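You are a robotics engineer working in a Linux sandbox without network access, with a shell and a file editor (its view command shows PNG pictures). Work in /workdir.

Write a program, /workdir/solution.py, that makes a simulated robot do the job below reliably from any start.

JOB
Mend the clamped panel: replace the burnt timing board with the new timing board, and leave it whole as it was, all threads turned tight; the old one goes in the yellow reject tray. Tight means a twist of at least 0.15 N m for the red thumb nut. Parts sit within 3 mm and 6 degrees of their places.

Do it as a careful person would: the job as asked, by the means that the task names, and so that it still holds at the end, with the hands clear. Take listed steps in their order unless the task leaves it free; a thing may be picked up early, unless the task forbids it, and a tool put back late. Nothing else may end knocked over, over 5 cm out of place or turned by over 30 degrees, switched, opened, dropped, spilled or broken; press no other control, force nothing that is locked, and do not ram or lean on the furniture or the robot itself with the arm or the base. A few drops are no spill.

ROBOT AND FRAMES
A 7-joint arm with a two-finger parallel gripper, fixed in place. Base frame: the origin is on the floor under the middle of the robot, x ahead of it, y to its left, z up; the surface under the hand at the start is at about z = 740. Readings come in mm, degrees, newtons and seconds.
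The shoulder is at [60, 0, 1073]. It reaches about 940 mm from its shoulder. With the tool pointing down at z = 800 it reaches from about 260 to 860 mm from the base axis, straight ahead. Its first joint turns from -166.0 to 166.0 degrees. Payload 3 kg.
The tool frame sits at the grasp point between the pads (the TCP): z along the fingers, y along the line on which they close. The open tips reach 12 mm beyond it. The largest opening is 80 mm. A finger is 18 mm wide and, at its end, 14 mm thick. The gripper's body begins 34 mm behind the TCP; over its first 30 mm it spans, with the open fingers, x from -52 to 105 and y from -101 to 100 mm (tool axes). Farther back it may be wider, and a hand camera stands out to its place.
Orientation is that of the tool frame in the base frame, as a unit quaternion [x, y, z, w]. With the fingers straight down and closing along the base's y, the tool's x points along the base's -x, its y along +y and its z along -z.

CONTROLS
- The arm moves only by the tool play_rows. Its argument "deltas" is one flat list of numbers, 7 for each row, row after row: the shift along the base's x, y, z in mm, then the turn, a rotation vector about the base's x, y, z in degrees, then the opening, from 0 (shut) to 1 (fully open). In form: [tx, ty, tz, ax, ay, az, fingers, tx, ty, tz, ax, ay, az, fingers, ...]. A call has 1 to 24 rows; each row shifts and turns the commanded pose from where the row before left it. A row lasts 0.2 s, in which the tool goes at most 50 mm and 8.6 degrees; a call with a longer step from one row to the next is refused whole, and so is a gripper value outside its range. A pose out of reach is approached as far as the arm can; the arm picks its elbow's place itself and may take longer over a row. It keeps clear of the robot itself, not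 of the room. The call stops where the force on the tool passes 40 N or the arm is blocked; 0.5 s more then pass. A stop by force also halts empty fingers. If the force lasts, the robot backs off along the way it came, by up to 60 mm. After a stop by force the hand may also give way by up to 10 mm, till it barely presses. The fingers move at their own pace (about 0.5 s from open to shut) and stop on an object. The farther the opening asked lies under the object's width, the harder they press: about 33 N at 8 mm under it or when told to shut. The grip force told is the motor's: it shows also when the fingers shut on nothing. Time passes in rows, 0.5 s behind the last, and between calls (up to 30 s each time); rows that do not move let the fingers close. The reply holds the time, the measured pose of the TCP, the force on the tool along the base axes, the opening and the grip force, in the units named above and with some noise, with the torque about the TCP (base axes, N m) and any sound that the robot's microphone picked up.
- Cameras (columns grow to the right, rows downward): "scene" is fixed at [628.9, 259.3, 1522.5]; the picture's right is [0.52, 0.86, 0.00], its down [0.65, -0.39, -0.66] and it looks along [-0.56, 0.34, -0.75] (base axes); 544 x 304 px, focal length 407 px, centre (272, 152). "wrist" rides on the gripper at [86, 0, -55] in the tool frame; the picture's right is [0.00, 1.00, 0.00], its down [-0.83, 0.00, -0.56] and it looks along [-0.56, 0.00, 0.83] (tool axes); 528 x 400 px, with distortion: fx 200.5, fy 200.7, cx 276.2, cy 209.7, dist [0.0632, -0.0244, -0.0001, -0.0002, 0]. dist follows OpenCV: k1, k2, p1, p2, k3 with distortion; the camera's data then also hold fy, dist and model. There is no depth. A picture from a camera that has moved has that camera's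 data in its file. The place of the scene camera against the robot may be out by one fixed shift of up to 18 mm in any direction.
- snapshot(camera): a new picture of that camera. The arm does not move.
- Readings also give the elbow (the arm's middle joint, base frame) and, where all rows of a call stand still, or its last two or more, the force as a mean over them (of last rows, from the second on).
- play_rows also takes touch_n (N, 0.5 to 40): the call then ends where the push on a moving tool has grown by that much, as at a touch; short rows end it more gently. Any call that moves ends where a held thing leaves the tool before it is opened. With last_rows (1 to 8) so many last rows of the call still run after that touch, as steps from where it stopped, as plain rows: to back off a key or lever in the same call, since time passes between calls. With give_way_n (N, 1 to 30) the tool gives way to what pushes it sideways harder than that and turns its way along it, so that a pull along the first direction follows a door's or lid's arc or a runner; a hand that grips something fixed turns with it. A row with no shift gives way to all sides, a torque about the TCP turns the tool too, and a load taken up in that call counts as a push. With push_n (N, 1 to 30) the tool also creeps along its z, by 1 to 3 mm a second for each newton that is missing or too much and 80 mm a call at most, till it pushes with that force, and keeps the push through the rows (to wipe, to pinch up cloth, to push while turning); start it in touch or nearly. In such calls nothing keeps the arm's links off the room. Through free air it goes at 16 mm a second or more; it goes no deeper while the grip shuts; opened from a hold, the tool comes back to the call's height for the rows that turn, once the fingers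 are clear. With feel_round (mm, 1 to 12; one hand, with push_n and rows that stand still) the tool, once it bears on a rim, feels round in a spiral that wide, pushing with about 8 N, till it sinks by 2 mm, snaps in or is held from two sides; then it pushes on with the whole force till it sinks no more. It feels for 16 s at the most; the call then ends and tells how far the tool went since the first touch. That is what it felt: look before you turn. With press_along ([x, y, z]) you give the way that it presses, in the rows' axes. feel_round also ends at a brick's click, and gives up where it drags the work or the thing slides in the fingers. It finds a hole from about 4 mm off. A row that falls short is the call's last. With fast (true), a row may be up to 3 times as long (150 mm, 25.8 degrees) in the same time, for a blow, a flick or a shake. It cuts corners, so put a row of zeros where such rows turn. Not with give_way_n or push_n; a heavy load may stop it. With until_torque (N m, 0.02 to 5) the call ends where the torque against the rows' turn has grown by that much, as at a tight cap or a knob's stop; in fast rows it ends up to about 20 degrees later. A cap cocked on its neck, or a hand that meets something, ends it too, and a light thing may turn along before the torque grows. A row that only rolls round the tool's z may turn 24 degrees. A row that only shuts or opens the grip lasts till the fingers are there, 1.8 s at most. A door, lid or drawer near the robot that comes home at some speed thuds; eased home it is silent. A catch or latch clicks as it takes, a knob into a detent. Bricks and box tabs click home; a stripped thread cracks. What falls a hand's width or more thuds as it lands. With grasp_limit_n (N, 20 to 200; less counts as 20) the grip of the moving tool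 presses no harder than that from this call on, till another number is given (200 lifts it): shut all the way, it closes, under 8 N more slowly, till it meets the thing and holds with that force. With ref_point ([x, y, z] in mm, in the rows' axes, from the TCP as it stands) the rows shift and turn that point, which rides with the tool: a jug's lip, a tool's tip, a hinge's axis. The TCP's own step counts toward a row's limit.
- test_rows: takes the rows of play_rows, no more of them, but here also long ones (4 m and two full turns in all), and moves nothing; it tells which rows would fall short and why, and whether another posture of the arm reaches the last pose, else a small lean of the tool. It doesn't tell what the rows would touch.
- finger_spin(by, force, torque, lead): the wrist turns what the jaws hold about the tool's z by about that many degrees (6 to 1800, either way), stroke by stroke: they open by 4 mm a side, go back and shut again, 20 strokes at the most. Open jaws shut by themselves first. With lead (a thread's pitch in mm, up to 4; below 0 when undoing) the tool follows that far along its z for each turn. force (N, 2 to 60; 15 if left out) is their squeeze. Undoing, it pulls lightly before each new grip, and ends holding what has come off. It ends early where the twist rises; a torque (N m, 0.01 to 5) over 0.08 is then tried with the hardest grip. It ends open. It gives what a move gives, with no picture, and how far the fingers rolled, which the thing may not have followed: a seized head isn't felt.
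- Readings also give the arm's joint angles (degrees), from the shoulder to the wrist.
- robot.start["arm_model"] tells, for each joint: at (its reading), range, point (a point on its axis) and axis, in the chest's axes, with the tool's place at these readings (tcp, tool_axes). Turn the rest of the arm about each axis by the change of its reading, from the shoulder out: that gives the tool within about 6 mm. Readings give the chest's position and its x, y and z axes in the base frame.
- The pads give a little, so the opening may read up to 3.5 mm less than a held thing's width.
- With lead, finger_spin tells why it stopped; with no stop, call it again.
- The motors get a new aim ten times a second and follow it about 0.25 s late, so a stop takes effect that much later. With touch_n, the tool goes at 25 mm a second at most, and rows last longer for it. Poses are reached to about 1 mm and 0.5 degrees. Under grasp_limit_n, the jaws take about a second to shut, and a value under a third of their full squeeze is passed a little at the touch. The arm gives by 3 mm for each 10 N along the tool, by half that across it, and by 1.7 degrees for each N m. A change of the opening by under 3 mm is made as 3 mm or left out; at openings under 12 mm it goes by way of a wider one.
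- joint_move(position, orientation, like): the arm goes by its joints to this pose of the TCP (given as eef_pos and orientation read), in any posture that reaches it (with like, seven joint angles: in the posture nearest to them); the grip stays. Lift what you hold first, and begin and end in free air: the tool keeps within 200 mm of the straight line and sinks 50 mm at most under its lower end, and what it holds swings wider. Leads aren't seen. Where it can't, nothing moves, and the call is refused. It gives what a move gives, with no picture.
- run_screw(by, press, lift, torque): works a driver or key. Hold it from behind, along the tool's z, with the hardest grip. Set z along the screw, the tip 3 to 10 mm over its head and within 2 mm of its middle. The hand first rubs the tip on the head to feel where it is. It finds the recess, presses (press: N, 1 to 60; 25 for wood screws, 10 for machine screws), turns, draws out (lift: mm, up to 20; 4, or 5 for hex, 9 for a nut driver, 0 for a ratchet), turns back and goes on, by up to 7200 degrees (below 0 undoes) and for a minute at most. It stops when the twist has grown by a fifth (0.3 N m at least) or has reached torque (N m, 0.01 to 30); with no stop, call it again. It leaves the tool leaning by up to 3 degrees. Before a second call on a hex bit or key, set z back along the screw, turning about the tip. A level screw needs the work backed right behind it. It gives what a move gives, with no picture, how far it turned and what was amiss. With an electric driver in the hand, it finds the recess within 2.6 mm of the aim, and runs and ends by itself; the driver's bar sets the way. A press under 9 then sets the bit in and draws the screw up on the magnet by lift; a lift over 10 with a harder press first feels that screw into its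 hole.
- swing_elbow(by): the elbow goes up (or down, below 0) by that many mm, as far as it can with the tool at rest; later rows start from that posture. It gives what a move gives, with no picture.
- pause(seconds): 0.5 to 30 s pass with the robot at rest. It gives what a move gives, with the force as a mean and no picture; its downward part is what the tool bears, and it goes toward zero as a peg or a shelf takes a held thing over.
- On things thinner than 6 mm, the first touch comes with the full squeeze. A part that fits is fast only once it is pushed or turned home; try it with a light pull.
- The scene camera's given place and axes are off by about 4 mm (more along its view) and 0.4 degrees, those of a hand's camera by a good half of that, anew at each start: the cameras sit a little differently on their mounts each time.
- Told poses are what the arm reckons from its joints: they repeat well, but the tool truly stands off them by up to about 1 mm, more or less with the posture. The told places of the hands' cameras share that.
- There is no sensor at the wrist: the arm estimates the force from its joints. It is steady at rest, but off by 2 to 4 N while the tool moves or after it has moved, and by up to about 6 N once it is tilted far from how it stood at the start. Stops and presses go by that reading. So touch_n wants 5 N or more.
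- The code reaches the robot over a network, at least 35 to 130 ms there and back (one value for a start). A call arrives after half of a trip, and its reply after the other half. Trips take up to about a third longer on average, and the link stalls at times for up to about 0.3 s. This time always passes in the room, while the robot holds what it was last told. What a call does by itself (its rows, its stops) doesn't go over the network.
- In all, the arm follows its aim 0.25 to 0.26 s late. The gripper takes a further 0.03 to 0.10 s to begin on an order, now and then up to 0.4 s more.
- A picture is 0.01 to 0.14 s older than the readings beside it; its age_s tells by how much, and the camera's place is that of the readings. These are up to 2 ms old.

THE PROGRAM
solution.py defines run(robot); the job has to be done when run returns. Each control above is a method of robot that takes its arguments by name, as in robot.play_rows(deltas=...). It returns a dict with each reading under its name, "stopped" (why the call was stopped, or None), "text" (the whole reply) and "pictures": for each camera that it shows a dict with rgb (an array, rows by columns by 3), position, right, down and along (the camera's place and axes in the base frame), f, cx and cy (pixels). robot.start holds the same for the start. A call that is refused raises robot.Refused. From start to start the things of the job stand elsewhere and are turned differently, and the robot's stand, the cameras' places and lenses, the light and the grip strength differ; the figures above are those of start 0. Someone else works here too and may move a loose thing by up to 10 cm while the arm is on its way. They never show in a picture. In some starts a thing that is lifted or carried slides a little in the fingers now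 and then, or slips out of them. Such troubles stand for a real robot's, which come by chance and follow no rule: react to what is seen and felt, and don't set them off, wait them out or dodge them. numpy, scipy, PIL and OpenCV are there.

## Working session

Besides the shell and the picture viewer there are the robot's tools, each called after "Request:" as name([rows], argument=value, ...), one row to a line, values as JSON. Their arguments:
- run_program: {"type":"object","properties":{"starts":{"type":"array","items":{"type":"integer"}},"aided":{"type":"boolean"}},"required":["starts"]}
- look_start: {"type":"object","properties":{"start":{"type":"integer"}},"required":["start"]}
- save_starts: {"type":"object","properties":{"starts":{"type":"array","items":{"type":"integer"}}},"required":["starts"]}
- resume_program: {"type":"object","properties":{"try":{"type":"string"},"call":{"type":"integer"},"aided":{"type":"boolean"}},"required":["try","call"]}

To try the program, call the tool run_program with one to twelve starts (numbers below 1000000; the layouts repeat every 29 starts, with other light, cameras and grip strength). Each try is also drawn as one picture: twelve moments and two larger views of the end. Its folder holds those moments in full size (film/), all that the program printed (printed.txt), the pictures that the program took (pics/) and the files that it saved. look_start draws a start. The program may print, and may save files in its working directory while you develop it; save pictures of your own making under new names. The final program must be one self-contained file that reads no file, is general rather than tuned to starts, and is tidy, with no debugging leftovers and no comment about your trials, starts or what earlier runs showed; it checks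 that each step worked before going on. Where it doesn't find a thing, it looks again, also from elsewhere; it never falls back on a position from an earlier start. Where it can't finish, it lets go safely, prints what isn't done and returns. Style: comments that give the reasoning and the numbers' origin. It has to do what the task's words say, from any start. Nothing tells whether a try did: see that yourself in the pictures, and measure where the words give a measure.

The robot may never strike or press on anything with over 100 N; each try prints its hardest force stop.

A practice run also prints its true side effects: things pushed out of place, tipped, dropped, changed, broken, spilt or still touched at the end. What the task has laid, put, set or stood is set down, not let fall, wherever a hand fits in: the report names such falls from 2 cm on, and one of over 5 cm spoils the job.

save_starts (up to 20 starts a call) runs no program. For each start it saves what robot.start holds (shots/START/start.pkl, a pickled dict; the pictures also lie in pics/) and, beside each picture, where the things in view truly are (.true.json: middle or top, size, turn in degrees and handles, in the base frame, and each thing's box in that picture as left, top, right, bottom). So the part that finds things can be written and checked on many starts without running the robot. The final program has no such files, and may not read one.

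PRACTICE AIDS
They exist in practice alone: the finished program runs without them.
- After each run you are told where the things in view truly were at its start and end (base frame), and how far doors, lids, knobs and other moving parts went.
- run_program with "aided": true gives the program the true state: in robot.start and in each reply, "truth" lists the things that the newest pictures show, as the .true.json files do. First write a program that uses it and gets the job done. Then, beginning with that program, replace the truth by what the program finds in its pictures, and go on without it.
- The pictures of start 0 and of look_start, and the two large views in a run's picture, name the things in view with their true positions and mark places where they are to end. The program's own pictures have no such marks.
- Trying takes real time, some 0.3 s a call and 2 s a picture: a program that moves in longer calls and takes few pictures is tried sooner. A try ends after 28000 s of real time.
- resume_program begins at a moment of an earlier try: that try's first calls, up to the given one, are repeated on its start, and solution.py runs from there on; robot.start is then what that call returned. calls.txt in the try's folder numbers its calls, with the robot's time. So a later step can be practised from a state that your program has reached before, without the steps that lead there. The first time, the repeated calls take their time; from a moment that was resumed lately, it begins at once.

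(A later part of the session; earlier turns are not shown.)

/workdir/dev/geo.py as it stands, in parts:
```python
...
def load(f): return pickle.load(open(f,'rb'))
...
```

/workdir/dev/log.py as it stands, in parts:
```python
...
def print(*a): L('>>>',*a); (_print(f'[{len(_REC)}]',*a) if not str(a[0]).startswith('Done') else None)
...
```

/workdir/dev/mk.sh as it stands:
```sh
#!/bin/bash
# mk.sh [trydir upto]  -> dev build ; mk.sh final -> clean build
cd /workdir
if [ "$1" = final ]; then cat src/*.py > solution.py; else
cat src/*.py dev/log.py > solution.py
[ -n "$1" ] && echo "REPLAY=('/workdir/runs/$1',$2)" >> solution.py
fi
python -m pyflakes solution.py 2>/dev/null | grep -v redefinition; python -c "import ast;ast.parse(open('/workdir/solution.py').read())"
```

```bash
cd /workdir && cat src/e_job.py; cat dev/log.py; ls runs/039 runs/039/* | head -40
```

```text
# ---------------------------------------------------------------- the job

PITCH = 0.8     # mm a turn, of the studs' thread
STROKE = 90.0   # degrees; farther round, a finger would meet the heat sink
LEAD_IN = 5.0   # mm over its seat, where a nut rests on the thread's start
THREAD = 24     # strokes from there to the seat
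TIGHT = 0.25    # N m: the 0.15 that are asked, and 0.1 for the scatter of the measure
COVER_LEAN = 3.0  # degrees
POSTURE = (0.5, 0.5, 0.3, 0.05, 0.05, 0.15)  # how far the panel seems to move with the arm's posture


class Repair(Handler):
    """Takes the panel apart and builds it up again round the new board.

    Each step starts from where the parts were last seen, so it can be begun again after a mishap.
    """

    def __init__(self, robot):
        # The small parts wait off the large parts' ways, so that nothing can fall on them.
        self.nuts = [thumb_nut("right thumb nut", 1, (-40, -226)), thumb_nut("left thumb nut", -1, (-100, -226))]
        self.links = [cable_link("right cable link", 1, (18, -165)), cable_link("left cable link", -1, (58, -165))]
        self.cover, self.tray, self.rest = shield_cover(), reject_tray(), board_rest()
        self.old_board = timing_board("burnt timing board", "green", FRONT)
        self.new_board = timing_board("new timing board", "blue", RIGHT)
        others = [self.cover, self.tray, self.rest, self.old_board, self.new_board]
        super().__init__(robot, self.nuts + self.links + others)

    def steps(self):
        return ([("find the panel and the parts", self.take_stock)]
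                + [(f"take off the {nut.name}", partial(self.remove_nut, nut)) for nut in self.nuts]
                + [(f"take off the {part.name}", partial(self.remove, part)) for part in [self.cover] + self.links]
                + [("lay the burnt board in the reject tray", self.reject_board),
                   ("fit the new timing board", self.fit_board)]
                + [(f"plug in the {link.name}", partial(self.fit_link, link)) for link in self.links[::-1]]
                + [("put the shield cover on", self.fit_cover)]
                + [(f"tighten the {nut.name}", partial(self.fit_nut, nut)) for nut in self.nuts[::-1]])

    def take_stock(self):
        outlines = PANEL_OUTLINES + [ring(STUD_X * side, 0, 64, 12.5, "red", 24, wall=None) for side in SIDES]
        view = self.find_panel(outlines)
        for part in self.nuts + [self.cover]:
            part.frame = self.panel @ part.home
        self.survey(outlines, view)
        for part in self.nuts + self.links + [self.cover, self.old_board]:
            part.frame = self.seat(part)
        self.discover(self.new_board, self.rest.top)
        self.rest.frame = pose(*self.new_board.frame[:2, 3], self.panel[2, 3], yaw_of(self.new_board.frame))
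        self.discover(self.tray, 0)

    def discover(self, part, height):
        """Looks for a part on the bench round the panel."""
        for x, y in ((170, -140), (300, -140), (-170, -140), (0, -200), (-300, -140)):
            view = self.look_from(self.over(x, y, 210))
            part.frame = self.panel @ pose(x, y + 60, height)
            part.frame = self.recognise(view, part, 280)
            if part.frame is not None:
                return
        raise GiveUp(f"the {part.name} wasn't found")

    def seat(self, part):
        """How a part lies in its place. Till the nuts press it down, the cover leans to the front."""
        return self.panel @ moved(part.home, [0, 0, 0, COVER_LEAN * (part is self.cover), 0, 0])

    def seated(self, part):
        """Within the 3 mm that are asked. The cover may also lie level, which lifts its edge by 3 more."""
        return part.apart(part.frame, self.seat(part)) < (6 if part is self.cover else 3)

    # ------------------------------------------------------------ turning a nut

    def on_stud(self, nut):
        x, y, z = place(inverse(self.panel @ nut.home), nut.frame[:3, 3])
        return np.hypot(x, y) < 2.5 and z < LEAD_IN + 3 and tilt_of(nut.frame) < 8

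    def reach_for(self, nut, way):
        """Sets the open fingers round a nut on its stud, for a stroke (way 1 undoes, -1 does up)."""
        arm, grasp = self.arm, nut.grasps[0]
        rise = np.clip(nut.frame[2, 3] - (self.panel @ nut.home)[2, 3], 0, LEAD_IN)
        tool = self.panel @ nut.home @ pose(0, 0, rise, -way * STROKE / 2) @ grasp.tool
        arm.opening = grasp.opening
        self.travel(lifted(tool, 20))
        arm.settle(lifted(tool, 20))
        if arm.feel(tool) > 2.5:
            raise Mishap("the fingers came down on something")
        self.held, self.grasp, self.in_hand = nut, grasp, inverse(grasp.tool)

    def stroke(self, way, rows=4, angle=STROKE, **options):
        """Shuts on the nut and turns it, following its thread. Tells whether the turn was stopped."""
        arm = self.arm
        arm.held_width = None
        row = np.array([0, 0, PITCH / 360, 0, 0, 1]) * way * angle / rows
        stopped = arm.play([STILL] + [row] * rows, [0] * (rows + 1), **options)
        if abs(arm.width - self.grasp.width) > 3:
            raise Mishap("the nut isn't between the fingers")
        return stopped

    def stroke_back(self, way):
        """Opens and rolls the hand back to the start of a stroke."""
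        turn = wrap(yaw_of(self.panel) - way * STROKE / 2 - yaw_of(self.arm.aim))
        self.arm.play([STILL] + [[0, 0, 0, 0, 0, turn / 4]] * 4, [self.grasp.opening] * 5)

    def is_tight(self):
        """Turns the nut on bit by bit, and measures the twist that it bears after each bit.

        The torque reading has an offset that changes with every move of the arm, so it is read
        once more with the fingers open. The bits cover more than one of the rim's flats (45
        degrees), since the pads pass on little twist just after they have slipped over a corner.
        """
        arm = self.arm
        for _ in range(6):
            self.stroke(-1, 3, 12)
            gripping = arm.reply["wrist_torque"][2]
            arm.fingers(self.grasp.opening)
            if gripping - arm.reply["wrist_torque"][2] >= TIGHT:
                return True
        return False

    def comes_loose(self):
        """A light pull: 3 mm up make 10 N at the most, and a nut on its thread doesn't follow."""
        arm = self.arm
        height = arm.tool[2, 3]
        arm.play([[0, 0, 1.5, 0, 0, 0]] * 2 + [STILL] * 2)
        if arm.tool[2, 3] - height > 1.8:
            return True
        arm.shift(-3)
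        return False

    # ------------------------------------------------------------ taking apart

    def remove(self, part):
        if not self.on_bench(part):
            spots = self.room_for(part)
            self.fetch(part, self.locate(part))
            self.park(spots)

    def remove_nut(self, nut):
        if not self.on_stud(nut):
            return self.remove(nut)
        spots = self.room_for(nut)
        self.reach_for(nut, 1)
        for count in range(2 * THREAD):
            self.stroke(1)
            if count % 4 == 0 and self.comes_loose():
                break
            self.stroke_back(1)
        else:
            self.let_go()
            raise GiveUp(f"the {nut.name} doesn't come off")
        nut.frame = self.arm.tool @ self.in_hand
        self.close_on(nut, self.grasp)
        self.draw_off()
        self.park(spots)

    def in_tray(self):
        local = place(inverse(self.tray.frame) @ self.old_board.frame, self.old_board.corners())
        return bool(np.all(abs(local[:, :2]) < (56, 78)) and local[:, 2].max() < 20)

    def tray_spot(self):
        """Where the held board is laid: lengthwise in the tray's middle, if the arm reaches that."""
        floor = pose(*self.tray.frame[:2, 3], self.panel[2, 3] + 4, yaw_of(self.tray.frame))
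        options = []
        for aside, turn in itertools.product((0, -15, 15), (90, 270)):
            spot = floor @ pose(aside, 0, 0, turn) @ pose(0, 10)
            tool = self.tool_for(spot)
            off = abs(wrap(yaw_of(tool) - yaw_of(self.panel) + 20))
            options.append((self.arm.strain(tool) + 0.2 * abs(aside) + 0.01 * off, spot))
        return min(options, key=lambda option: option[0])[1]

    def reject_board(self):
        board, tray = self.old_board, self.tray
        self.locate(tray)
        if self.in_tray():
            return
        self.fetch(board, self.locate(board))
        # It leaves the studs' tips by the shortest way, to the front, and is turned only over the tray:
        # lengthwise it would fit into the gap beside the panel.
        if self.seated(board):
            self.travel(self.raised(self.tool_for(self.panel @ pose(0, -50) @ board.home)))
        across = between(self.arm.aim, self.tool_for(self.tray_spot())) * [1, 1, 1, 0, 0, 0]
        self.travel(self.raised(moved(self.arm.aim, across)))
        for attempt in range(5):
            self.travel(self.raised(self.tool_for(self.tray_spot())))
            # The tray is loose too, so it is looked at once more from over it.
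            before = tray.frame
            if self.recognise(self.check_hold()[0], tray, 0) is None:
                tray.astray = True
                self.locate(tray)
            if tray.apart(before, tray.frame) < 10 and self.set_down(self.tray_spot(), 8 + 2 * attempt):
                break
        else:
            raise Mishap("the burnt board doesn't go into the tray")
        self.locate(board)
        if not self.in_tray():
            raise Mishap("the burnt board doesn't lie in the tray")

    # ------------------------------------------------------------ building up

    def line_up(self, home, height):
        """Holds the part that high over its place. The part and the panel are taken from one and
        the same picture, so that the arm's own errors drop out. Gives the tool's pose at home."""
        part = self.held
        self.travel(lifted(self.tool_for(self.panel @ home), height))
        view, doubt = self.check_hold()
        if doubt > 2:  # the fit changes by up to 1.8 mm with what lies behind the part
            raise Mishap(f"the {part.name} has slid in the fingers")
        view.blank(place(view.tool @ self.in_hand, part.corners()))
        return self.tool_for(fit([view], PANEL_OUTLINES, self.panel, POSTURE, (4, 2.5))[0] @ home)

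    def insert(self, home, height, spread, goes_in):
        """Tries the held part at its place, and then `spread` mm off it all round."""
        arm = self.arm
        ring_of_tries = [spread * np.exp(1j * np.radians(angle)) for angle in (0, 180, 60, 240, 120, 300)]
        for offset in [0j] + ring_of_tries:
            tool = moved(self.line_up(home, height), [offset.real, offset.imag, 0, 0, 0, 0])
            arm.settle(lifted(tool, height))
            if goes_in(tool):
                return
            arm.shift(tool[2, 3] + height - arm.aim[2, 3], 4)
        raise Mishap(f"the {self.held.name} doesn't go in")

    def sinks(self, depth):
        """The test for a part that goes over the studs: it comes within `depth` of its place."""
        return lambda tool: self.arm.feel(tool, 5) < depth

    def snaps(self, tool):
        """The test for a link: it snaps into its sockets under a straight push."""
        arm = self.arm
        arm.sounds = ""
        if arm.feel(tool, 3, 1.5) < 4 and "snap" not in arm.sounds:
            arm.play([[0, 0, -0.5, 0, 0, 0]] * 24, touch_n=22)
        return "snap" in arm.sounds

    def confirm(self, part):
        """Looks whether a part that was just let go sits in its place."""
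        part.frame = self.seat(part)
        self.locate(part)
        if not self.seated(part):
            raise Mishap(f"the {part.name} doesn't sit in its place")

    def fit_board(self):
        board = self.new_board
        view = self.locate(board)
        if not self.seated(board):
            self.fetch(board, view)
            if self.grasp.rank >= MAKESHIFT:
                raise Mishap("the new board has to be laid down and taken squarely")
            # A finger on its edge meets the strip 5 mm early; from there it slides down the studs.
            self.insert(board.home, 35, 1.3, self.sinks(8))
            self.let_go(self.grasp.width + 9)
            self.confirm(board)

    def fit_link(self, link):
        self.fetch(link, self.locate(link))
        self.insert(link.home, 8, 1.0, self.snaps)
        self.let_go()
        self.confirm(link)

    def fit_cover(self):
        cover = self.cover
        view = self.locate(cover)
        if not self.seated(cover):
            self.fetch(cover, view)
            self.insert(cover.home, 33, 1.3, self.sinks(4))
            self.let_go()
            self.confirm(cover)

    def fit_nut(self, nut):
        arm = self.arm
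        view = self.locate(nut)
        if self.on_stud(nut):
            self.reach_for(nut, -1)
        else:
            self.fetch(nut, view)
            self.insert(nut.home @ pose(0, 0, LEAD_IN, STROKE / 2), 12, 1.3, self.sinks(2.5))
            arm.shift(-1.0)  # a light press lets the thread take
        for count in range(2 * THREAD):
            # The last turn is slower, since a stop takes effect late. The reading's wander alone
            # can end a stroke, so a stop is only the sign to measure.
            if self.stroke(-1, 4 if count < THREAD - 3 else 8, until_torque=TIGHT + 0.05):
                self.stroke_back(-1)
                if self.is_tight():
                    break
            self.stroke_back(-1)
        else:
            raise Mishap(f"the {nut.name} doesn't get tight")
        self.let_go()
        nut.frame = self.panel @ nut.home
        if count < THREAD - 5:
            self.remove_nut(nut)
            raise Mishap(f"the {nut.name} jammed short of its seat")

    # ------------------------------------------------------------ the whole

    def recover(self):
        """After a mishap: lays down what is still held, or gets clear and finds what was lost."""
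        arm, part = self.arm, self.held
        if part and arm.held_width and arm.width > 0.5 * arm.held_width:
            spots = [lifted(self.rest.frame, self.rest.top)] if part is self.new_board else self.free_spots(part)
            self.park(spots + [part.frame])  # at worst, back where it was taken from
            return
        if part:
            frame = arm.tool @ self.in_hand
            self.held, part.astray = None, True
            height = np.median(self.ground(place(frame, part.points()), 10, [part]))
            part.frame = pose(*frame[:2, 3], height, yaw_of(frame))
        arm.held_width = None
        if arm.opening == 0 and arm.width > 1.5:
            arm.fingers(arm.width + 10)
        arm.shift(50, 10)
        arm.opening = 40
        for part in self.parts:
            if part.astray:
                self.locate(part)

    def attempt(self, name, step):
        for count in range(7):
            try:
                if count:
                    self.recover()
                return step()
            except Mishap as mishap:
                print(f"While trying to {name}: {mishap}.")
        raise GiveUp("it went wrong seven times")

    def let_go_safely(self):
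        """Lowers what is still held till it bears on something, opens, and rises."""
        arm = self.arm
        arm.held_width = None
        if self.held and arm.width > 1.5:
            arm.feel(self.over(0, 0, FINGER_TIP))
        arm.fingers(arm.width + 10)
        arm.shift(60, 10)

    def carry_out(self):
        steps = self.steps()
        try:
            while steps:
                self.attempt(*steps[0])
                print("Done:", steps.pop(0)[0])
            self.arm.shift(120, 40)
        except (GiveUp, self.robot.Refused) as reason:
            self.let_go_safely()
            print(f"Stopped: {reason}. Not done: " + "; ".join(name for name, _ in steps) + ".")


def run(robot):
    Repair(robot).carry_out()


# ================= development layer =================
import pickle, json, traceback, os
np.set_printoptions(precision=2,suppress=True,linewidth=200)
_L=[]; _REC=[]; _VIEWS={}
def L(*a): _L.append(f"[{len(_REC)} {max([r[2].get('time',0) for r in _REC[-3:]] or [0]):.0f}s] "+' '.join(str(x) for x in a))
def _f(F): return np.r_[F[:3,3],yaw_of(F),tilt_of(F)]
class _Rec:
    def __init__(s,robot,replay=None,upto=0):
        s.r=robot; s.old=[]; s.dir=replay
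        if replay:
            d=pickle.load(open(replay+'/rec.pkl','rb')); s.old=d['rec'][:upto]; s.start=d['start']
        else: s.start=robot.start
        s.Refused=robot.Refused
    def __getattr__(s,name):
        def call(**k):
            n=len(_REC)
            if n<len(s.old):
                nm,_,r=s.old[n]
                assert nm==name,(n,nm,name)
                r=dict(r); 
                if r.get('pictures'):
                    r['pictures']={c:dict(p,rgb=cv2.imdecode(p['png'],1)) for c,p in r['pictures'].items()}
            else:
                k2=_inject(k) if name=='play_rows' else None
                r=getattr(s.r,name)(**(k2 or k))
                if k2: r=dict(r,stopped='injected drop')
            q=dict(r); q['pictures']={c:dict({a:b for a,b in p.items() if a!='rgb'},png=p['png'] if 'png' in p else cv2.imencode('.png',np.ascontiguousarray(p['rgb']))[1]) for c,p in (r.get('pictures') or {}).items()}
            _REC.append((name,k,q))
            if name=='play_rows':
                h=[x for x in r['text'].split('\n') if x.startswith('heard')]
                o={a:b for a,b in k.items() if a!='deltas'}
                if (r['stopped'] and not ('as much as was asked' in r['stopped'] and k.get('touch_n')==TOUCH)) or h or 'out of reach' in r['text']: L('   .',o,'p',r['eef_pos'],'F',r['ft_force'],'Tz',r['wrist_torque'][2],'w',r['grip_width'],(r['stopped'] or '')[:70],h,'OUT OF REACH' if 'out of reach' in r['text'] else '')
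            return r
        return call
def _truth(part):
    key={'nut':'red thumb nut','link':'amber cable link','cover':'shield cover'}.get(part.name.split()[-1],part.name)
    for nm,k,r in _REC[::-1]:
        if nm=='snapshot':
            c=place(part.frame if part is not _CELL[0].held else _CELL[0].arm.tool@_CELL[0].in_hand,(part.blocks[0][0],part.blocks[0][1],part.top/2))
            T=[t for t in r.get('truth') or [] if key in t['name'] and 'centre' in t]
            if not T: return ''
            t=min(T,key=lambda t:np.linalg.norm(c-t['centre'])); return f"| est-true {c-t['centre']} true yaw {t['yaw']} tilt {t.get('tilt')}"
_CELL=[None]
def _wrap(cls,name,after):
    f=getattr(cls,name)
    def g(self,*a,**k):
        r=f(self,*a,**k); after(self,r,*a,**k); return r
    setattr(cls,name,g)
_fit=fit
def fit(views,outlines,frame,slack,*a,**k):
    r=_fit(views,outlines,frame,slack,*a,**k); L('      fit',len(views),'n',len(outlines),outlines[0].tint,'d',between(frame,r[0]),'q %.2f'%r[1]); return r
def _look(s,v): _VIEWS[len(_REC)]=dict(mount=s.mount.copy(),told=v.told,tool=s.arm.tool,w=s.arm.width,panel=s.panel,parts={p.name:(p.frame if p is not s.held or s.in_hand is None else s.arm.tool@s.in_hand) for p in s.parts},held=s.held and s.held.name)
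_wrap(Cell,'look',_look)
def _th(s):
    key={'nut':'red thumb nut','link':'amber cable link','cover':'shield cover'}.get(s.held.name.split()[-1],s.held.name)
    T=[t for t in _REC[-1][2].get('truth') or [] if key in t['name'] and 'centre' in t]
    if not T: return ''
    t=min(T,key=lambda t:np.linalg.norm(s.arm.tool[:3,3]-t['centre']))
    return f"TRUE in hand {place(inverse(s.arm.tool),t['centre']).round(1)} yaw {wrap(t['yaw']-yaw_of(s.arm.tool)):.0f} tilt {t.get('tilt')}"
def _h(F): return np.r_[F[:3,3],wrap(yaw_of(F)),tilt_of(F)].round(1)
_wrap(Cell,'survey',lambda s,r,*a: L('survey panel',_f(s.panel),'mount',s.mount))
_wrap(Cell,'locate',lambda s,r,p: L('located',p.name,_f(inverse(s.panel)@p.frame),_truth(p)))
_wrap(Handler,'close_on',lambda s,r,p,g: L('holds',p.name,'g',g.rank,'touch' if g.by_touch else '','tilt %.0f'%tilt_of(s.arm.tool),'w',s.arm.width,'in',s.in_hand[:3,3].round(1),'sight',_h(s.as_seen),_th(s)))
_wrap(Handler,'check_hold',lambda s,r: L('hold check',s.held.name,'doubt %.1f'%r[1],'sight',_h(s.as_seen),_th(s)))
_wrap(Repair,'line_up',lambda s,r,*a: L('lined up; tool home',_f(r)))
_wrap(Arm,'feel',lambda s,r,*a: L('   feel short %.1f'%r,'p',s.tool[:3,3],'F',s.reply['ft_force']))
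_wrap(Handler,'free_spots',lambda s,r,p,*a: L('spots',p.name,[np.round((inverse(s.panel)@x)[:2,3]).tolist() for x in r]))
_print=print
def print(*a): L('>>>',*a); (_print(f'[{len(_REC)}]',*a) if not str(a[0]).startswith('Done') else None)
_wrap(Arm,'take_posture',lambda s,r,h: L('posture',r,s.reply['eef_pos'],s.reply['joint angles'],s.reply['elbow'],s.reply['stopped']))
_wrap(Arm,'settle',lambda s,r,t: L('   settled',(between(s.tool,t).reshape(2,3)@t[:3,:3]).ravel().round(1),'j3',s.reply['joint angles'][2]))
_wrap(Repair,'is_tight',lambda s,r: L('tight?',r,['%.2f'%(a[2]['wrist_torque'][2]-b[2]['wrist_torque'][2]) for a,b in zip(_REC[-12:],_REC[-11:]) if len(a[1].get('deltas',[]))==28 and len(b[1].get('deltas',[]))==7]))
_wrap(Cell,'map_bench',lambda s,r: _VIEWS[len(_REC)].update(map=True))
_ins=Repair.insert
def _scan(s,home,height,spread,goes_in):
    arm=s.arm; nm=s.held.name; out=[]
    tool=s.line_up(home,height); ax=tool[:3,:3]
    h={'nut':8,'link':7,'cover':31,'board':32}[nm.split()[-1]]
    for u in (0,1):
        for d in (-2.4,-1.6,-.8,0,.8,1.6,2.4):
            T=moved(tool,np.r_[ax[:,u]*d,0,0,0]); arm.settle(lifted(T,h)); e=(arm.tool[:3,3]-tool[:3,3])@ax
            short=arm.feel(lifted(T,max(0,h-12)),0 if h>12 else 2,2)+max(0,h-12)
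            out.append('(%.1f %.1f):%.0f'%(e[0],e[1],short)); arm.shift(tool[2,3]+h-arm.aim[2,3],4)
        out.append('|')
    L('SCAN',nm,' '.join(out)); arm.shift(4)
    return _ins(s,home,height,spread,goes_in)
SCAN=False
Repair.insert=lambda *a: (_scan if SCAN else _ins)(*a)
DROP={}; BUDGET={}
_D=dict(budget=None,rng=None,done=set(),step='')
def _arm_drop(s,r,p,g):
    if _D['rng'] is None: _D['rng']=np.random.default_rng(int(np.asarray(s.robot.start['pictures']['wrist']['rgb'],np.int64).sum()))
    key=(_D['step'],p.name); _D['budget']=None
    if key not in _D['done'] and _D['rng'].random()<DROP.get(p.name.split()[-1],0): _D['budget']=int(_D['rng'].integers(*BUDGET.get(p.name.split()[0],(5,22))))
    _D['done'].add(key)
_wrap(Handler,'close_on',_arm_drop)
_att=Repair.attempt
def _attempt(s,name,step): _D['step']=name; return _att(s,name,step)
Repair.attempt=_attempt
def _inject(k):
    j=_CELL[0]
    if _D['budget'] is None or not j or not j.held or not j.arm.held_width or k.get('touch_n',14)!=14: return None
    R=np.array(k['deltas']).reshape(-1,7); b=_D['budget']
    if b>=len(R): _D['budget']-=len(R); return None
    _D['budget']=None; R=np.vstack([R,np.zeros((2,7))])[:min(b+2,20)]; R[-2:,6]=(j.arm.width+8)/80
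    L('INJECT',j.held.name)
    return dict(deltas=np.vstack([R,np.zeros((4,7))]).ravel().tolist())
def _lost(s):
    for nm,k,r in _REC[::-1]:
        if nm=='snapshot':
            L('TRUTH',[(t['name'][-5:],place(inverse(s.panel),t['centre']).round().tolist(),t.get('tilt')) for t in r.get('truth') or [] if any(w in t['name'] for w in ('nut','link','cover','ing board')) and 'leaf' not in t['name'] and 'centre' in t]); return
_lgs=Repair.let_go_safely
def _lgs2(s): _lost(s); _lgs(s)
Repair.let_go_safely=_lgs2
REPLAY=None
def run(robot):
    rec=_Rec(robot,*REPLAY) if REPLAY else _Rec(robot)
    try:
        job=Repair(rec); _CELL[0]=job; job.carry_out(); _print('end')
    except Exception:
        L(traceback.format_exc()); _print(traceback.format_exc()[-900:])
    finally:
        open('log.txt','w').write('\n'.join(_L)+'\n')
        pickle.dump(dict(start=rec.start,rec=_REC,views=_VIEWS),open('rec.pkl','wb'))
CROSS=False
_init=Repair.__init__
def _init2(s,robot):
    _init(s,robot)
    if CROSS and int(np.asarray(robot.start['pictures']['wrist']['rgb'],np.int64).sum())%2:
        L('>>> While CROSS'); f=s.fit_link
        def g(link):
            if len(link.grasps)==2: link.grasps=link.grasps[1:]
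            return f(link)
        s.fit_link=g
Repair.__init__=_init2

CYCLES=0
_steps=Repair.steps
def _steps2(s):
    S=_steps(s)
    if not CYCLES: return S
    def quiet(f):
        def g():
            old=dict(DROP); DROP.clear()
            try: f()
            finally: DROP.update(old)
        return g
    def back_on():
        s.new_board,keep=s.old_board,s.new_board
        try: s.fit_board()
        finally: s.new_board=keep
    def back_off():
        b=s.new_board; s.fetch(b,s.locate(b)); s.park([lifted(s.rest.frame,s.rest.top)])
    out=S[:6]
    for i in range(CYCLES):
        out+=[(f'reject {i}',s.reject_board)]+([(f'undo reject {i}',quiet(back_on))] if i<CYCLES-1 else [])
    for i in range(CYCLES):
        out+=[(f'fit {i}',s.fit_board)]+([(f'undo fit {i}',quiet(back_off))] if i<CYCLES-1 else [])
    return out+S[8:10]
Repair.steps=_steps2ls: cannot access 'runs/039': No such file or directory
ls: cannot access 'runs/039/*': No such file or directory
```

```bash
cd /workdir && ls runs | tail -14; cat dev/sum; ls runs/039*104* ; cat runs/039*104*/printed.txt | tail -20; head -5 runs/039*104*/calls.txt
```

```text
038_start87
038_start88
038_start89
038_start91
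038_start93
038_start95
038_start97
038_start99
039_start104
039_start105
039_start106
039_start119
039_start121
039_start123
#!/bin/bash
# sum RUN : mishaps and what followed
for d in /workdir/runs/$1_*; do echo "== $(basename $d)"; grep -v "      fit" $d/log.txt | awk '/>>> While|>>> Stopped|TRUTH|Traceback|Error/{print; w=1; next} w&&/located/{print; w=0}' | sed 's/  */ /g; s/\[ /[/g; s/While trying to //; s/ [0-9]*s\]/]/; s/>>> //; s/| est-true \[[^]]*\]//; s/\(\.[0-9]\)[0-9]*/\1/g; s/Not done.*//' | cut -c1-${W:-150}; done
calls.txt
film
film.png
pics
printed.txt
solution.py
Done: find the panel and the parts
Done: take off the right thumb nut
Done: take off the left thumb nut
Done: take off the shield cover
Done: take off the right cable link
Done: take off the left cable link
Done: lay the burnt board in the reject tray
Done: fit the new timing board
Done: plug in the left cable link
Done: plug in the right cable link
Done: put the shield cover on
Done: tighten the left thumb nut
Done: tighten the right thumb nut
1 2.1 s joint_move
2 4.1 s joint_move
3 6.1 s play_rows
4 6.2 s snapshot
5 8.6 s play_rows
```

View /workdir/runs/039_start104/film.png

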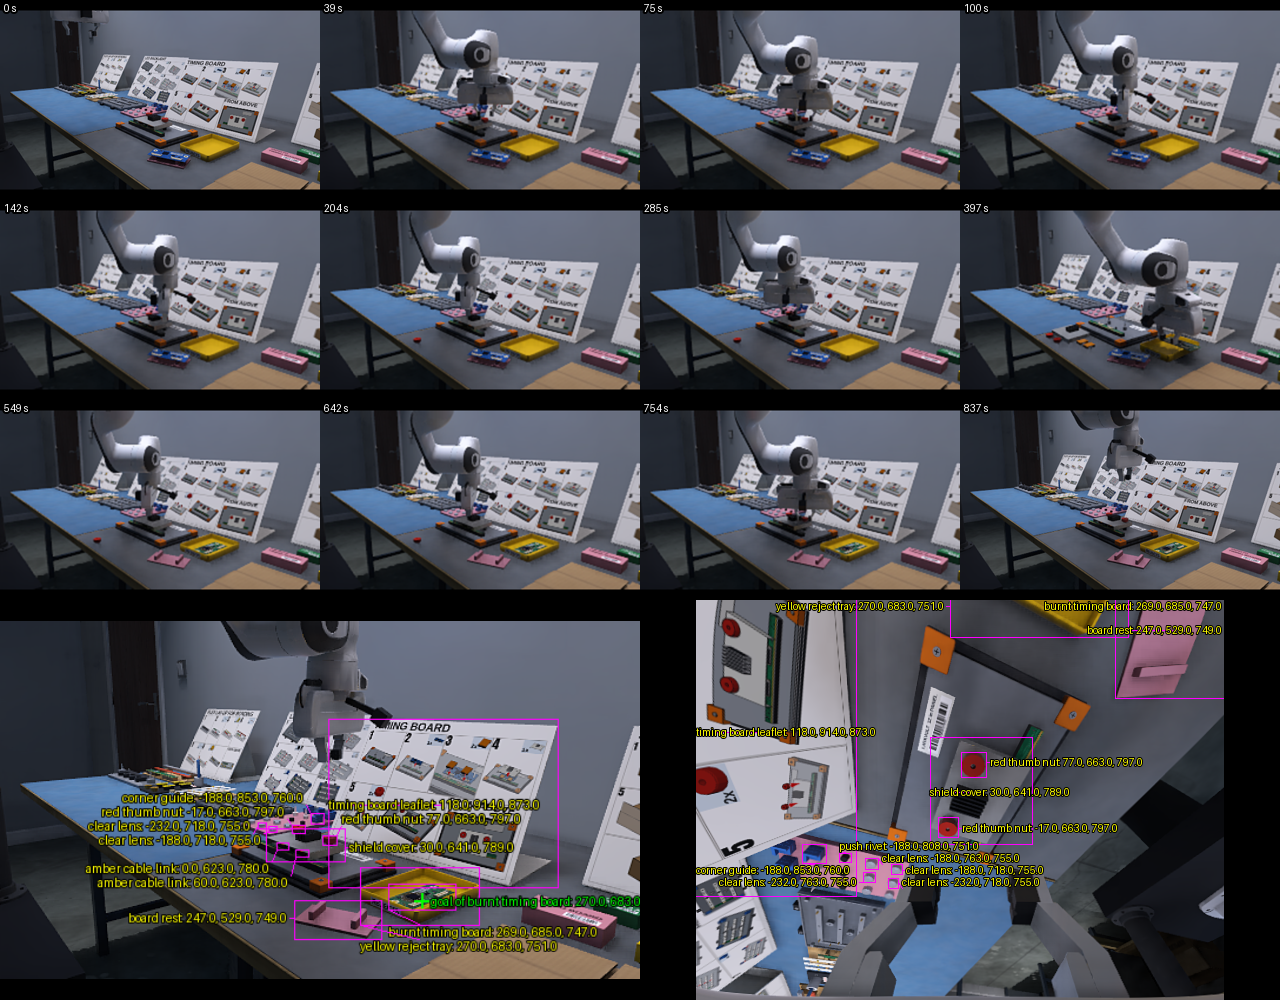

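```bash
cd /workdir && grep -i -v -E "s (play_rows|snapshot|joint_move)$" runs/039_start104/calls.txt | head; grep -i -v -E "s (play_rows|snapshot|joint_move)$" runs/039_start106/calls.txt | head; grep -l -i "force" runs/03[0-8]*/log.txt | wc -l; grep -h -i "force" runs/03[0-8]*/log.txt | sed 's/.*\] w/w/' | cut -c1-110 | sed 's/w [0-9.]* //' | sort | uniq -c | sort -rn | head
```

```text
18
      1 [875 1326s]    . {'touch_n': 22} p [60.7, 573.5, 789.9] F [0.3, -1.5, 1.7] Tz -0.06 stopped in row 16: 
      1 [863 1248s]    . {'touch_n': 22} p [60.3, 623.0, 793.3] F [3.8, 0.9, 1.6] Tz 0.03 stopped in row 23: th
      1 [856 1300s]    . {'touch_n': 22} p [-0.1, 573.1, 790.0] F [2.2, -3.7, 3.9] Tz 0.0 stopped in row 16: th
      1 [843 1222s]    . {'touch_n': 22} p [-0.0, 623.0, 792.1] F [1.9, 0.6, 2.5] Tz 0.06 stopped in row 20: th
      1 [832 1171s]    . {'touch_n': 22} p [110.8, 623.1, 789.0] F [-1.1, -0.7, -0.5] Tz 0.0 stopped in row 20:
      1 [810 1143s]    . {'touch_n': 22} p [50.0, 623.0, 789.6] F [-4.2, -6.2, -2.1] Tz -0.07 stopped in row 24
      1 [781 1188s]    . {'touch_n': 14} p [41.2, 585.4, 783.9] F [0.9, 0.2, 3.8] Tz 0.0 stopped in row 4: the 
      1 [758 1113s]    . {'touch_n': 22} p [110.6, 573.3, 790.4] F [0.4, 0.6, 0.6] Tz -0.07 stopped in row 21: 
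      1 [752 1141s]    . {'touch_n': 22} p [59.7, 672.9, 790.1] F [1.2, -0.8, 2.2] Tz -0.13 stopped in row 23: 
      1 [736 1085s]    . {'touch_n': 22} p [51.4, 573.2, 790.3] F [-3.1, -1.2, 0.2] Tz -0.1 stopped in row 17: 
```

```bash
cd /workdir && python - <<'E'
import pickle,glob,collections,re
C=collections.Counter(); ex={}
for d in sorted(glob.glob('runs/03[2-8]*/rec.pkl')):
    try: R=pickle.load(open(d,'rb'))['rec']
    except Exception as e: continue
    for i,(n,k,r) in enumerate(R):
        s=r.get('stopped')
        if s and 'as much as was asked' not in s and 'injected' not in s:
            key=(re.sub(r'[-\d.]+','#',s)[:90],k.get('touch_n'),k.get('until_torque'))
            C[key]+=1; ex.setdefault(key,[]).append((d.split('/')[1],i,s,r['text']))
for k,v in C.most_common(): print(v,k)
for k in ex:
    if 'force' in k[0]:
        print(k); 
        for e in ex[k][:2]: print('   ',e[0],e[1],e[2]); 
        print(re.findall(r'\d+ N',' '.join(e[2] for e in ex[k])))
E
```

```text
15 ('stopped in row #: the torque grew by the amount asked; the commanded pose is now the measu', None, 0.3)
5 ('stopped in row #: the held thing left the tool; the commanded pose is now the measured one', None, None)
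3 ('stopped in row #: the force on the tool passed its limit at # N (the readings are from aft', None, None)
3 ('stopped in row #: the force on the tool passed its limit at # N (the readings are from aft', 9.0, None)
2 ('stopped in row #: the held thing left the tool; the commanded pose is now the measured one', 14, None)
('stopped in row #: the force on the tool passed its limit at # N (the readings are from aft', None, None)
    034_start61 410 stopped in row 1: the force on the tool passed its limit at 40 N (the readings are from after the stop); the commanded pose is now the measured one
    034_start61 424 stopped in row 1: the force on the tool passed its limit at 40 N (the readings are from after the stop); the commanded pose is now the measured one
['40 N', '40 N', '40 N']
('stopped in row #: the force on the tool passed its limit at # N (the readings are from aft', 9.0, None)
    035_start72 247 stopped in row 6: the force on the tool passed its limit at 40 N (the readings are from after the stop); the commanded pose is now the measured one
    035_start72 269 stopped in row 6: the force on the tool passed its limit at 40 N (the readings are from after the stop); the commanded pose is now the measured one
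['40 N', '40 N', '40 N']
```

```bash
cd /workdir && cp -r src /tmp/src_039 && dev/mk.sh && tail -3 solution.py
```

```text
        out+=[(f'fit {i}',s.fit_board)]+([(f'undo fit {i}',quiet(back_off))] if i<CYCLES-1 else [])
    return out+S[8:10]
Repair.steps=_steps2
```

Request:
run_program(starts=[104,106])

```text
start 104: the program ran to its end; ended at 799 s after 499 calls; force stops 1, the hardest at 40 N; side effects: none; picture: runs/040_start104/film.png
truly, at the start (base frame, mm): new timing board middle [247.0, 529.0, 761.0], turned 24.0 degrees; shield cover middle [30.0, 641.0, 789.0], turned 0.0 degrees; amber cable link middle [0.0, 623.0, 780.0], turned 0.0 degrees; amber cable link middle [60.0, 623.0, 780.0], turned 0.0 degrees; red thumb nut middle [-17.0, 663.0, 797.0], turned 0.0 degrees; red thumb nut middle [77.0, 663.0, 797.0], turned 0.0 degrees; yellow reject tray top [270.0, 683.0, 744.0], turned 180.0 degrees; clear lens middle [-188.0, 718.0, 755.0], turned 180.0 degrees; clear lens middle [-232.0, 718.0, 755.0], turned 180.0 degrees
truly, at the end (base frame, mm): shield cover middle [31.0, 641.0, 789.0], turned 0.0 degrees; amber cable link middle [0.0, 623.0, 780.0], turned 0.0 degrees; amber cable link middle [60.0, 623.0, 780.0], turned 0.0 degrees; red thumb nut middle [-17.0, 663.0, 797.0], turned 44.0 degrees; red thumb nut middle [77.0, 663.0, 797.0], turned 89.0 degrees; burnt timing board middle [269.0, 683.0, 747.0], turned 89.0 degrees; yellow reject tray top [270.0, 683.0, 744.0], turned 180.0 degrees; timing board leaflet middle [118.0, 914.0, 873.0], turned 5.0 degrees; yellow reject tray middle [270.0, 683.0, 751.0], turned 0.0 degrees; board rest middle [247.0, 529.0, 749.0], turned 24.0 degrees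; clear lens middle [-188.0, 718.0, 755.0], turned 180.0 degrees; clear lens middle [-188.0, 763.0, 755.0], turned 180.0 degrees; push rivet middle [-188.0, 808.0, 751.0], turned 180.0 degrees; clear lens middle [-232.0, 718.0, 755.0], turned 180.0 degrees; corner guide middle [-188.0, 853.0, 760.0], turned 0.0 degrees; clear lens middle [-232.0, 763.0, 755.0], turned 180.0 degrees
truly, parts that move: small brown carton left bottom flap turns from 90 (shut) to 0 (open) degrees: 0 at the start, 0 to 0 on the way, 0 at the end; small brown carton left wall turns from 90 (shut) to 0 (open) degrees: 2 at the start, 2 to 2 on the way, 2 at the end; small brown carton left top flap turns from 90 (shut) to 0 (open) degrees: 0 at the start, 0 to 0 on the way, 0 at the end; small brown carton front top flap turns from 90 (shut) to 0 (open) degrees: 0 at the start, 0 to 0 on the way, 0 at the end; small brown carton front bottom flap turns from 90 (shut) to 0 (open) degrees: 0 at the start, 0 to 0 on the way, 0 at the end
[93] While trying to take off the right thumb nut: it slipped out of the fingers.
end

start 106: the program ran to its end; ended at 763 s after 456 calls; force stops 0; side effects: none; picture: runs/040_start106/film.png
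truly, at the start (base frame, mm): new timing board middle [426.0, 457.0, 761.0], turned -6.0 degrees; shield cover middle [180.0, 591.0, 789.0], turned 0.0 degrees; amber cable link middle [150.0, 573.0, 780.0], turned 0.0 degrees; amber cable link middle [210.0, 573.0, 780.0], turned 0.0 degrees; red thumb nut middle [133.0, 613.0, 797.0], turned 0.0 degrees; red thumb nut middle [227.0, 613.0, 797.0], turned 0.0 degrees; yellow reject tray top [420.0, 633.0, 744.0], turned 180.0 degrees; clear lens middle [-38.0, 668.0, 755.0], turned 180.0 degrees; board rest middle [426.0, 457.0, 749.0], turned -6.0 degrees; clear lens middle [-82.0, 668.0, 755.0], turned 180.0 degrees; clear lens middle [-38.0, 713.0, 755.0], turned 180.0 degrees; yellow reject tray middle [420.0, 633.0, 751.0], turned 0.0 degrees
truly, at the end (base frame, mm): shield cover middle [180.0, 591.0, 789.0], turned 0.0 degrees; amber cable link middle [150.0, 573.0, 780.0], turned 0.0 degrees; amber cable link middle [210.0, 573.0, 780.0], turned 0.0 degrees; red thumb nut middle [133.0, 613.0, 797.0], turned 56.0 degrees; red thumb nut middle [227.0, 613.0, 797.0], turned 56.0 degrees; burnt timing board middle [420.0, 633.0, 747.0], turned 90.0 degrees; yellow reject tray top [420.0, 633.0, 744.0], turned 180.0 degrees; yellow reject tray middle [420.0, 633.0, 751.0], turned 0.0 degrees; timing board leaflet middle [265.0, 898.0, 873.0], turned 7.0 degrees; board rest middle [426.0, 457.0, 749.0], turned -6.0 degrees; clear lens middle [-38.0, 668.0, 755.0], turned 180.0 degrees; clear lens middle [-38.0, 713.0, 755.0], turned 180.0 degrees; push rivet middle [-38.0, 758.0, 751.0], turned 180.0 degrees; clear lens middle [-82.0, 668.0, 755.0], turned 180.0 degrees; corner guide middle [-38.0,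 803.0, 760.0], turned 0.0 degrees; clear lens middle [-82.0, 713.0, 755.0], turned 180.0 degrees
truly, parts that move: small brown carton left bottom flap turns from 90 (shut) to 0 (open) degrees: 0 at the start, 0 to 0 on the way, 0 at the end; small brown carton left wall turns from 90 (shut) to 0 (open) degrees: 2 at the start, 2 to 2 on the way, 2 at the end; small brown carton left top flap turns from 90 (shut) to 0 (open) degrees: 0 at the start, 0 to 0 on the way, 0 at the end; small brown carton front top flap turns from 90 (shut) to 0 (open) degrees: 0 at the start, 0 to 0 on the way, 0 at the end; small brown carton front bottom flap turns from 90 (shut) to 0 (open) degrees: 0 at the start, 0 to 0 on the way, 0 at the end
end
```

```bash
cd /workdir && grep -v "      fit" runs/040_start104/log.txt | sed 's/  */ /g' | awk 'NR>=4 && NR<=28' | cut -c1-210; python - <<'E'
import pickle,numpy as np
R=pickle.load(open('runs/040_start104/rec.pkl','rb'))['rec']
for i,(n,k,r) in enumerate(R):
    s=r.get('stopped')
    if s and 'passed its limit' in s:
        for j in range(i-3,i+4):
            n,k,r=R[j]
            d=np.array(k.get('deltas',[0]*7)).reshape(-1,7)
            print(j+1,n,{a:b for a,b in k.items() if a!='deltas'},len(d),d[:,:6].sum(0).round(1),(d[-1,6]*80).round(),r['eef_pos'],r['ft_force'],r['wrist_torque'],r['grip_width'],(r['stopped'] or '')[:50])
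E
```

```text
[22 33s] >>> Done: find the panel and the parts
[24 37s] spots right thumb nut [[-40.0, -226.0], [-66.0, -202.0], [-14.0, -202.0]]
[26 41s] settled [ 0.2 -0.3 -0.2 -0.1 -0.1 -0. ] j3 14.1
[27 43s] feel short 0.0 p [ 78.7 662.5 804.8] F [0.4, -0.4, 2.3]
[91 152s] holds right thumb nut g 0 tilt 0 w 25.3 in [ 0. -0.3 15.5] sight [-0.2 -0.3 15.1 0. 0.4] 
[93 158s] . {} p [-3.4, 448.5, 796.3] F [0.2, -0.1, 0.4] Tz -0.08 w 0.0 stopped in row 19: the held thing left the tool; the commanded pose is [] 
[93 158s] >>> While trying to take off the right thumb nut: it slipped out of the fingers.
[98 164s] located right thumb nut [ -25.64 -192.42 0.49 107.74 0.7 ] 
[98 164s] >>> Done: take off the right thumb nut
[100 166s] spots left thumb nut [[-100.0, -226.0], [-90.0, -192.0], [-64.0, -232.0]]
[101 169s] settled [-0.2 0. 0.1 -0. -0.2 0.1] j3 20.0
[102 171s] feel short 0.1 p [-15.8 661.9 804.9] F [-0.8, -0.4, 1.3]
[166 277s] holds left thumb nut g 0 tilt 0 w 25.3 in [-0. -0.3 15.5] sight [ 0. -0.3 15.7 -0. 0.5] 
[169 286s] feel short 0.4 p [-68.3 436.4 755.9] F [-0.9, -1.1, 2.1]
[171 288s] >>> Done: take off the left thumb nut
[173 290s] spots shield cover [[64.0, -136.0], [64.0, -172.0], [22.0, -170.0]]
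[175 293s] located shield cover [-0.12 -0.07 33.15 0.11 2.8 ] 
[178 295s] settled [-0.5 -0.4 -0.3 0. 0.2 0.3] j3 16.6
[179 297s] feel short -0.1 p [ 30.9 648.6 802.9] F [0.4, -0.2, 1.3]
[181 298s] holds shield cover g 0 tilt 0 w 29.8 in [-13.4 -0.3 30.4] sight [-13.4 -0.3 30.4 -90. 1.8] 
[184 306s] feel short -0.2 p [ 95.3 513.4 770.3] F [-0.5, -1.3, 2.6]
[186 308s] >>> Done: take off the shield cover
[188 311s] spots right cable link [[-64.0, -166.0], [-64.0, -202.0], [-94.0, -146.0]]
[190 315s] located right cable link [ 29.89 -40.05 35.05 0.06 0.27] 
[193 318s] settled [0.6 0.1 0. 0.1 0.3 0.1] j3 29.6
380 play_rows {} 5 [ 0.  0.  0.  0.  0. 90.] 34.0 [-15.8, 660.8, 803.8] [-0.9, -2.1, 0.7] [0.07, 0.05, -0.13] 33.6 
381 play_rows {'until_torque': 0.3} 5 [  0.    0.   -0.2   0.    0.  -90. ] 0.0 [-15.5, 661.6, 803.8] [-1.9, -1.7, 3.2] [0.06, 0.12, -0.07] 23.7 
382 play_rows {} 5 [ 0.  0.  0.  0.  0. 90.] 34.0 [-15.5, 661.2, 802.8] [-0.7, -0.1, 0.6] [0.02, 0.07, -0.08] 33.6 
383 play_rows {'until_torque': 0.3} 5 [  0.    0.   -0.2   0.    0.  -90. ] 0.0 [-16.1, 662.1, 803.4] [-0.9, -0.6, 0.4] [0.04, -0.11, -0.01] 23.7 stopped in row 1: the force on the tool passed its
384 play_rows {} 5 [0.  0.  0.  0.  0.  0.2] 34.0 [-16.2, 662.1, 803.4] [-0.3, -0.7, 0.7] [0.06, -0.02, 0.0] 33.6 
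385 play_rows {} 4 [  0.   0.   0.   0.   0. -12.] 0.0 [-16.0, 662.0, 803.4] [-0.1, -1.7, -0.4] [0.08, -0.04, 0.01] 23.7 
386 play_rows {} 1 [0. 0. 0. 0. 0. 0.] 34.0 [-16.1, 662.0, 803.5] [-0.8, -1.7, -0.6] [0.08, -0.06, 0.0] 33.6 
```

```bash
cd /workdir && python - <<'E'
import pickle,glob,collections,re,numpy as np
N=0;S=0
for d in sorted(glob.glob('runs/0*/rec.pkl')):
    try: R=pickle.load(open(d,'rb'))['rec']
    except Exception as e: continue
    out=[]
    for i,(n,k,r) in enumerate(R):
        s=r.get('stopped')
        dd=np.array(k.get('deltas',[0]*7)).reshape(-1,7)
        if n=='play_rows' and len(dd)>3 and dd[0,6]==0 and not dd[0,:6].any() and abs(dd[:,5].sum())>80: N+=1
        if s and 'passed its limit' in s:
            out.append((i+1,re.search(r'row (\d+)',s).group(1) if 'row' in s else '',re.search(r'at (\d+) N',s).group(1),len(dd),k.get('touch_n'),int(dd[:,5].sum())))
    if out: print(d.split('/')[1],out[:4])
print(N)
E
```

```text
015_start3 [(344, '1', '40', 5, None, -90), (345, '2', '52', 2, None, 0), (346, '2', '56', 14, None, -90), (347, '2', '46', 2, None, 0)]
034_start61 [(411, '1', '40', 1, None, 0), (425, '1', '40', 1, None, 0)]
035_start72 [(248, '6', '40', 6, 9.0, 0), (270, '6', '40', 6, 9.0, 0)]
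038_start103 [(733, '1', '40', 1, None, 0)]
038_start93 [(497, '6', '40', 6, 9.0, 0)]
040_start104 [(383, '1', '40', 5, None, -90)]
5261
```

```bash
cd /workdir && dev/mk.sh; echo "DROP=dict(board=1); CYCLES=4; BUDGET=dict(burnt=(7,26),new=(3,20))" >> solution.py; cat dev/falls.py | head -30
```

```text
exec(open('/workdir/dev/lib.py').read())
import re,os
def key(n): return {'nut':'red thumb nut','link':'amber cable link','cover':'shield cover'}.get(n.split()[-1],n)
for run in sys.argv[1:]:
  for d in sorted(glob.glob(f'/workdir/runs/{run}_*/log.txt')):
    name=d.split('/')[-2]; t=Try(name); held=None; out=[]
    for line in open(d):
        m=re.match(r'\[(\d+) \d+s\] holds (.*?) g (\d)',line)
        if m: held=m[2]
        m=re.match(r'\[(\d+) \d+s\] >>> While trying to (\w+).*slipped out',line)
        if m and held:
            n=int(m[1]); ns=[k for k in t.views if k>n][:1]
            if not ns: continue
            V=t.views[ns[0]]; T=[x for x in t.truth(ns[0]) or [] if key(held) in x['name'] and 'centre' in x]
            if not T: out.append((held[-5:],m[2],'?')); continue
            x=min(T,key=lambda x:np.linalg.norm(V['parts'][held][:3,3]-x['centre']))
            out.append('%s/%s %s t%d'%(held[-5:].split()[-1],m[2][:3],place(inverse(V['panel']),x['centre']).round().astype(int).tolist(),x['tilt']))
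    print(name[-2:],'; '.join(map(str,out)).replace(', ',','))
```

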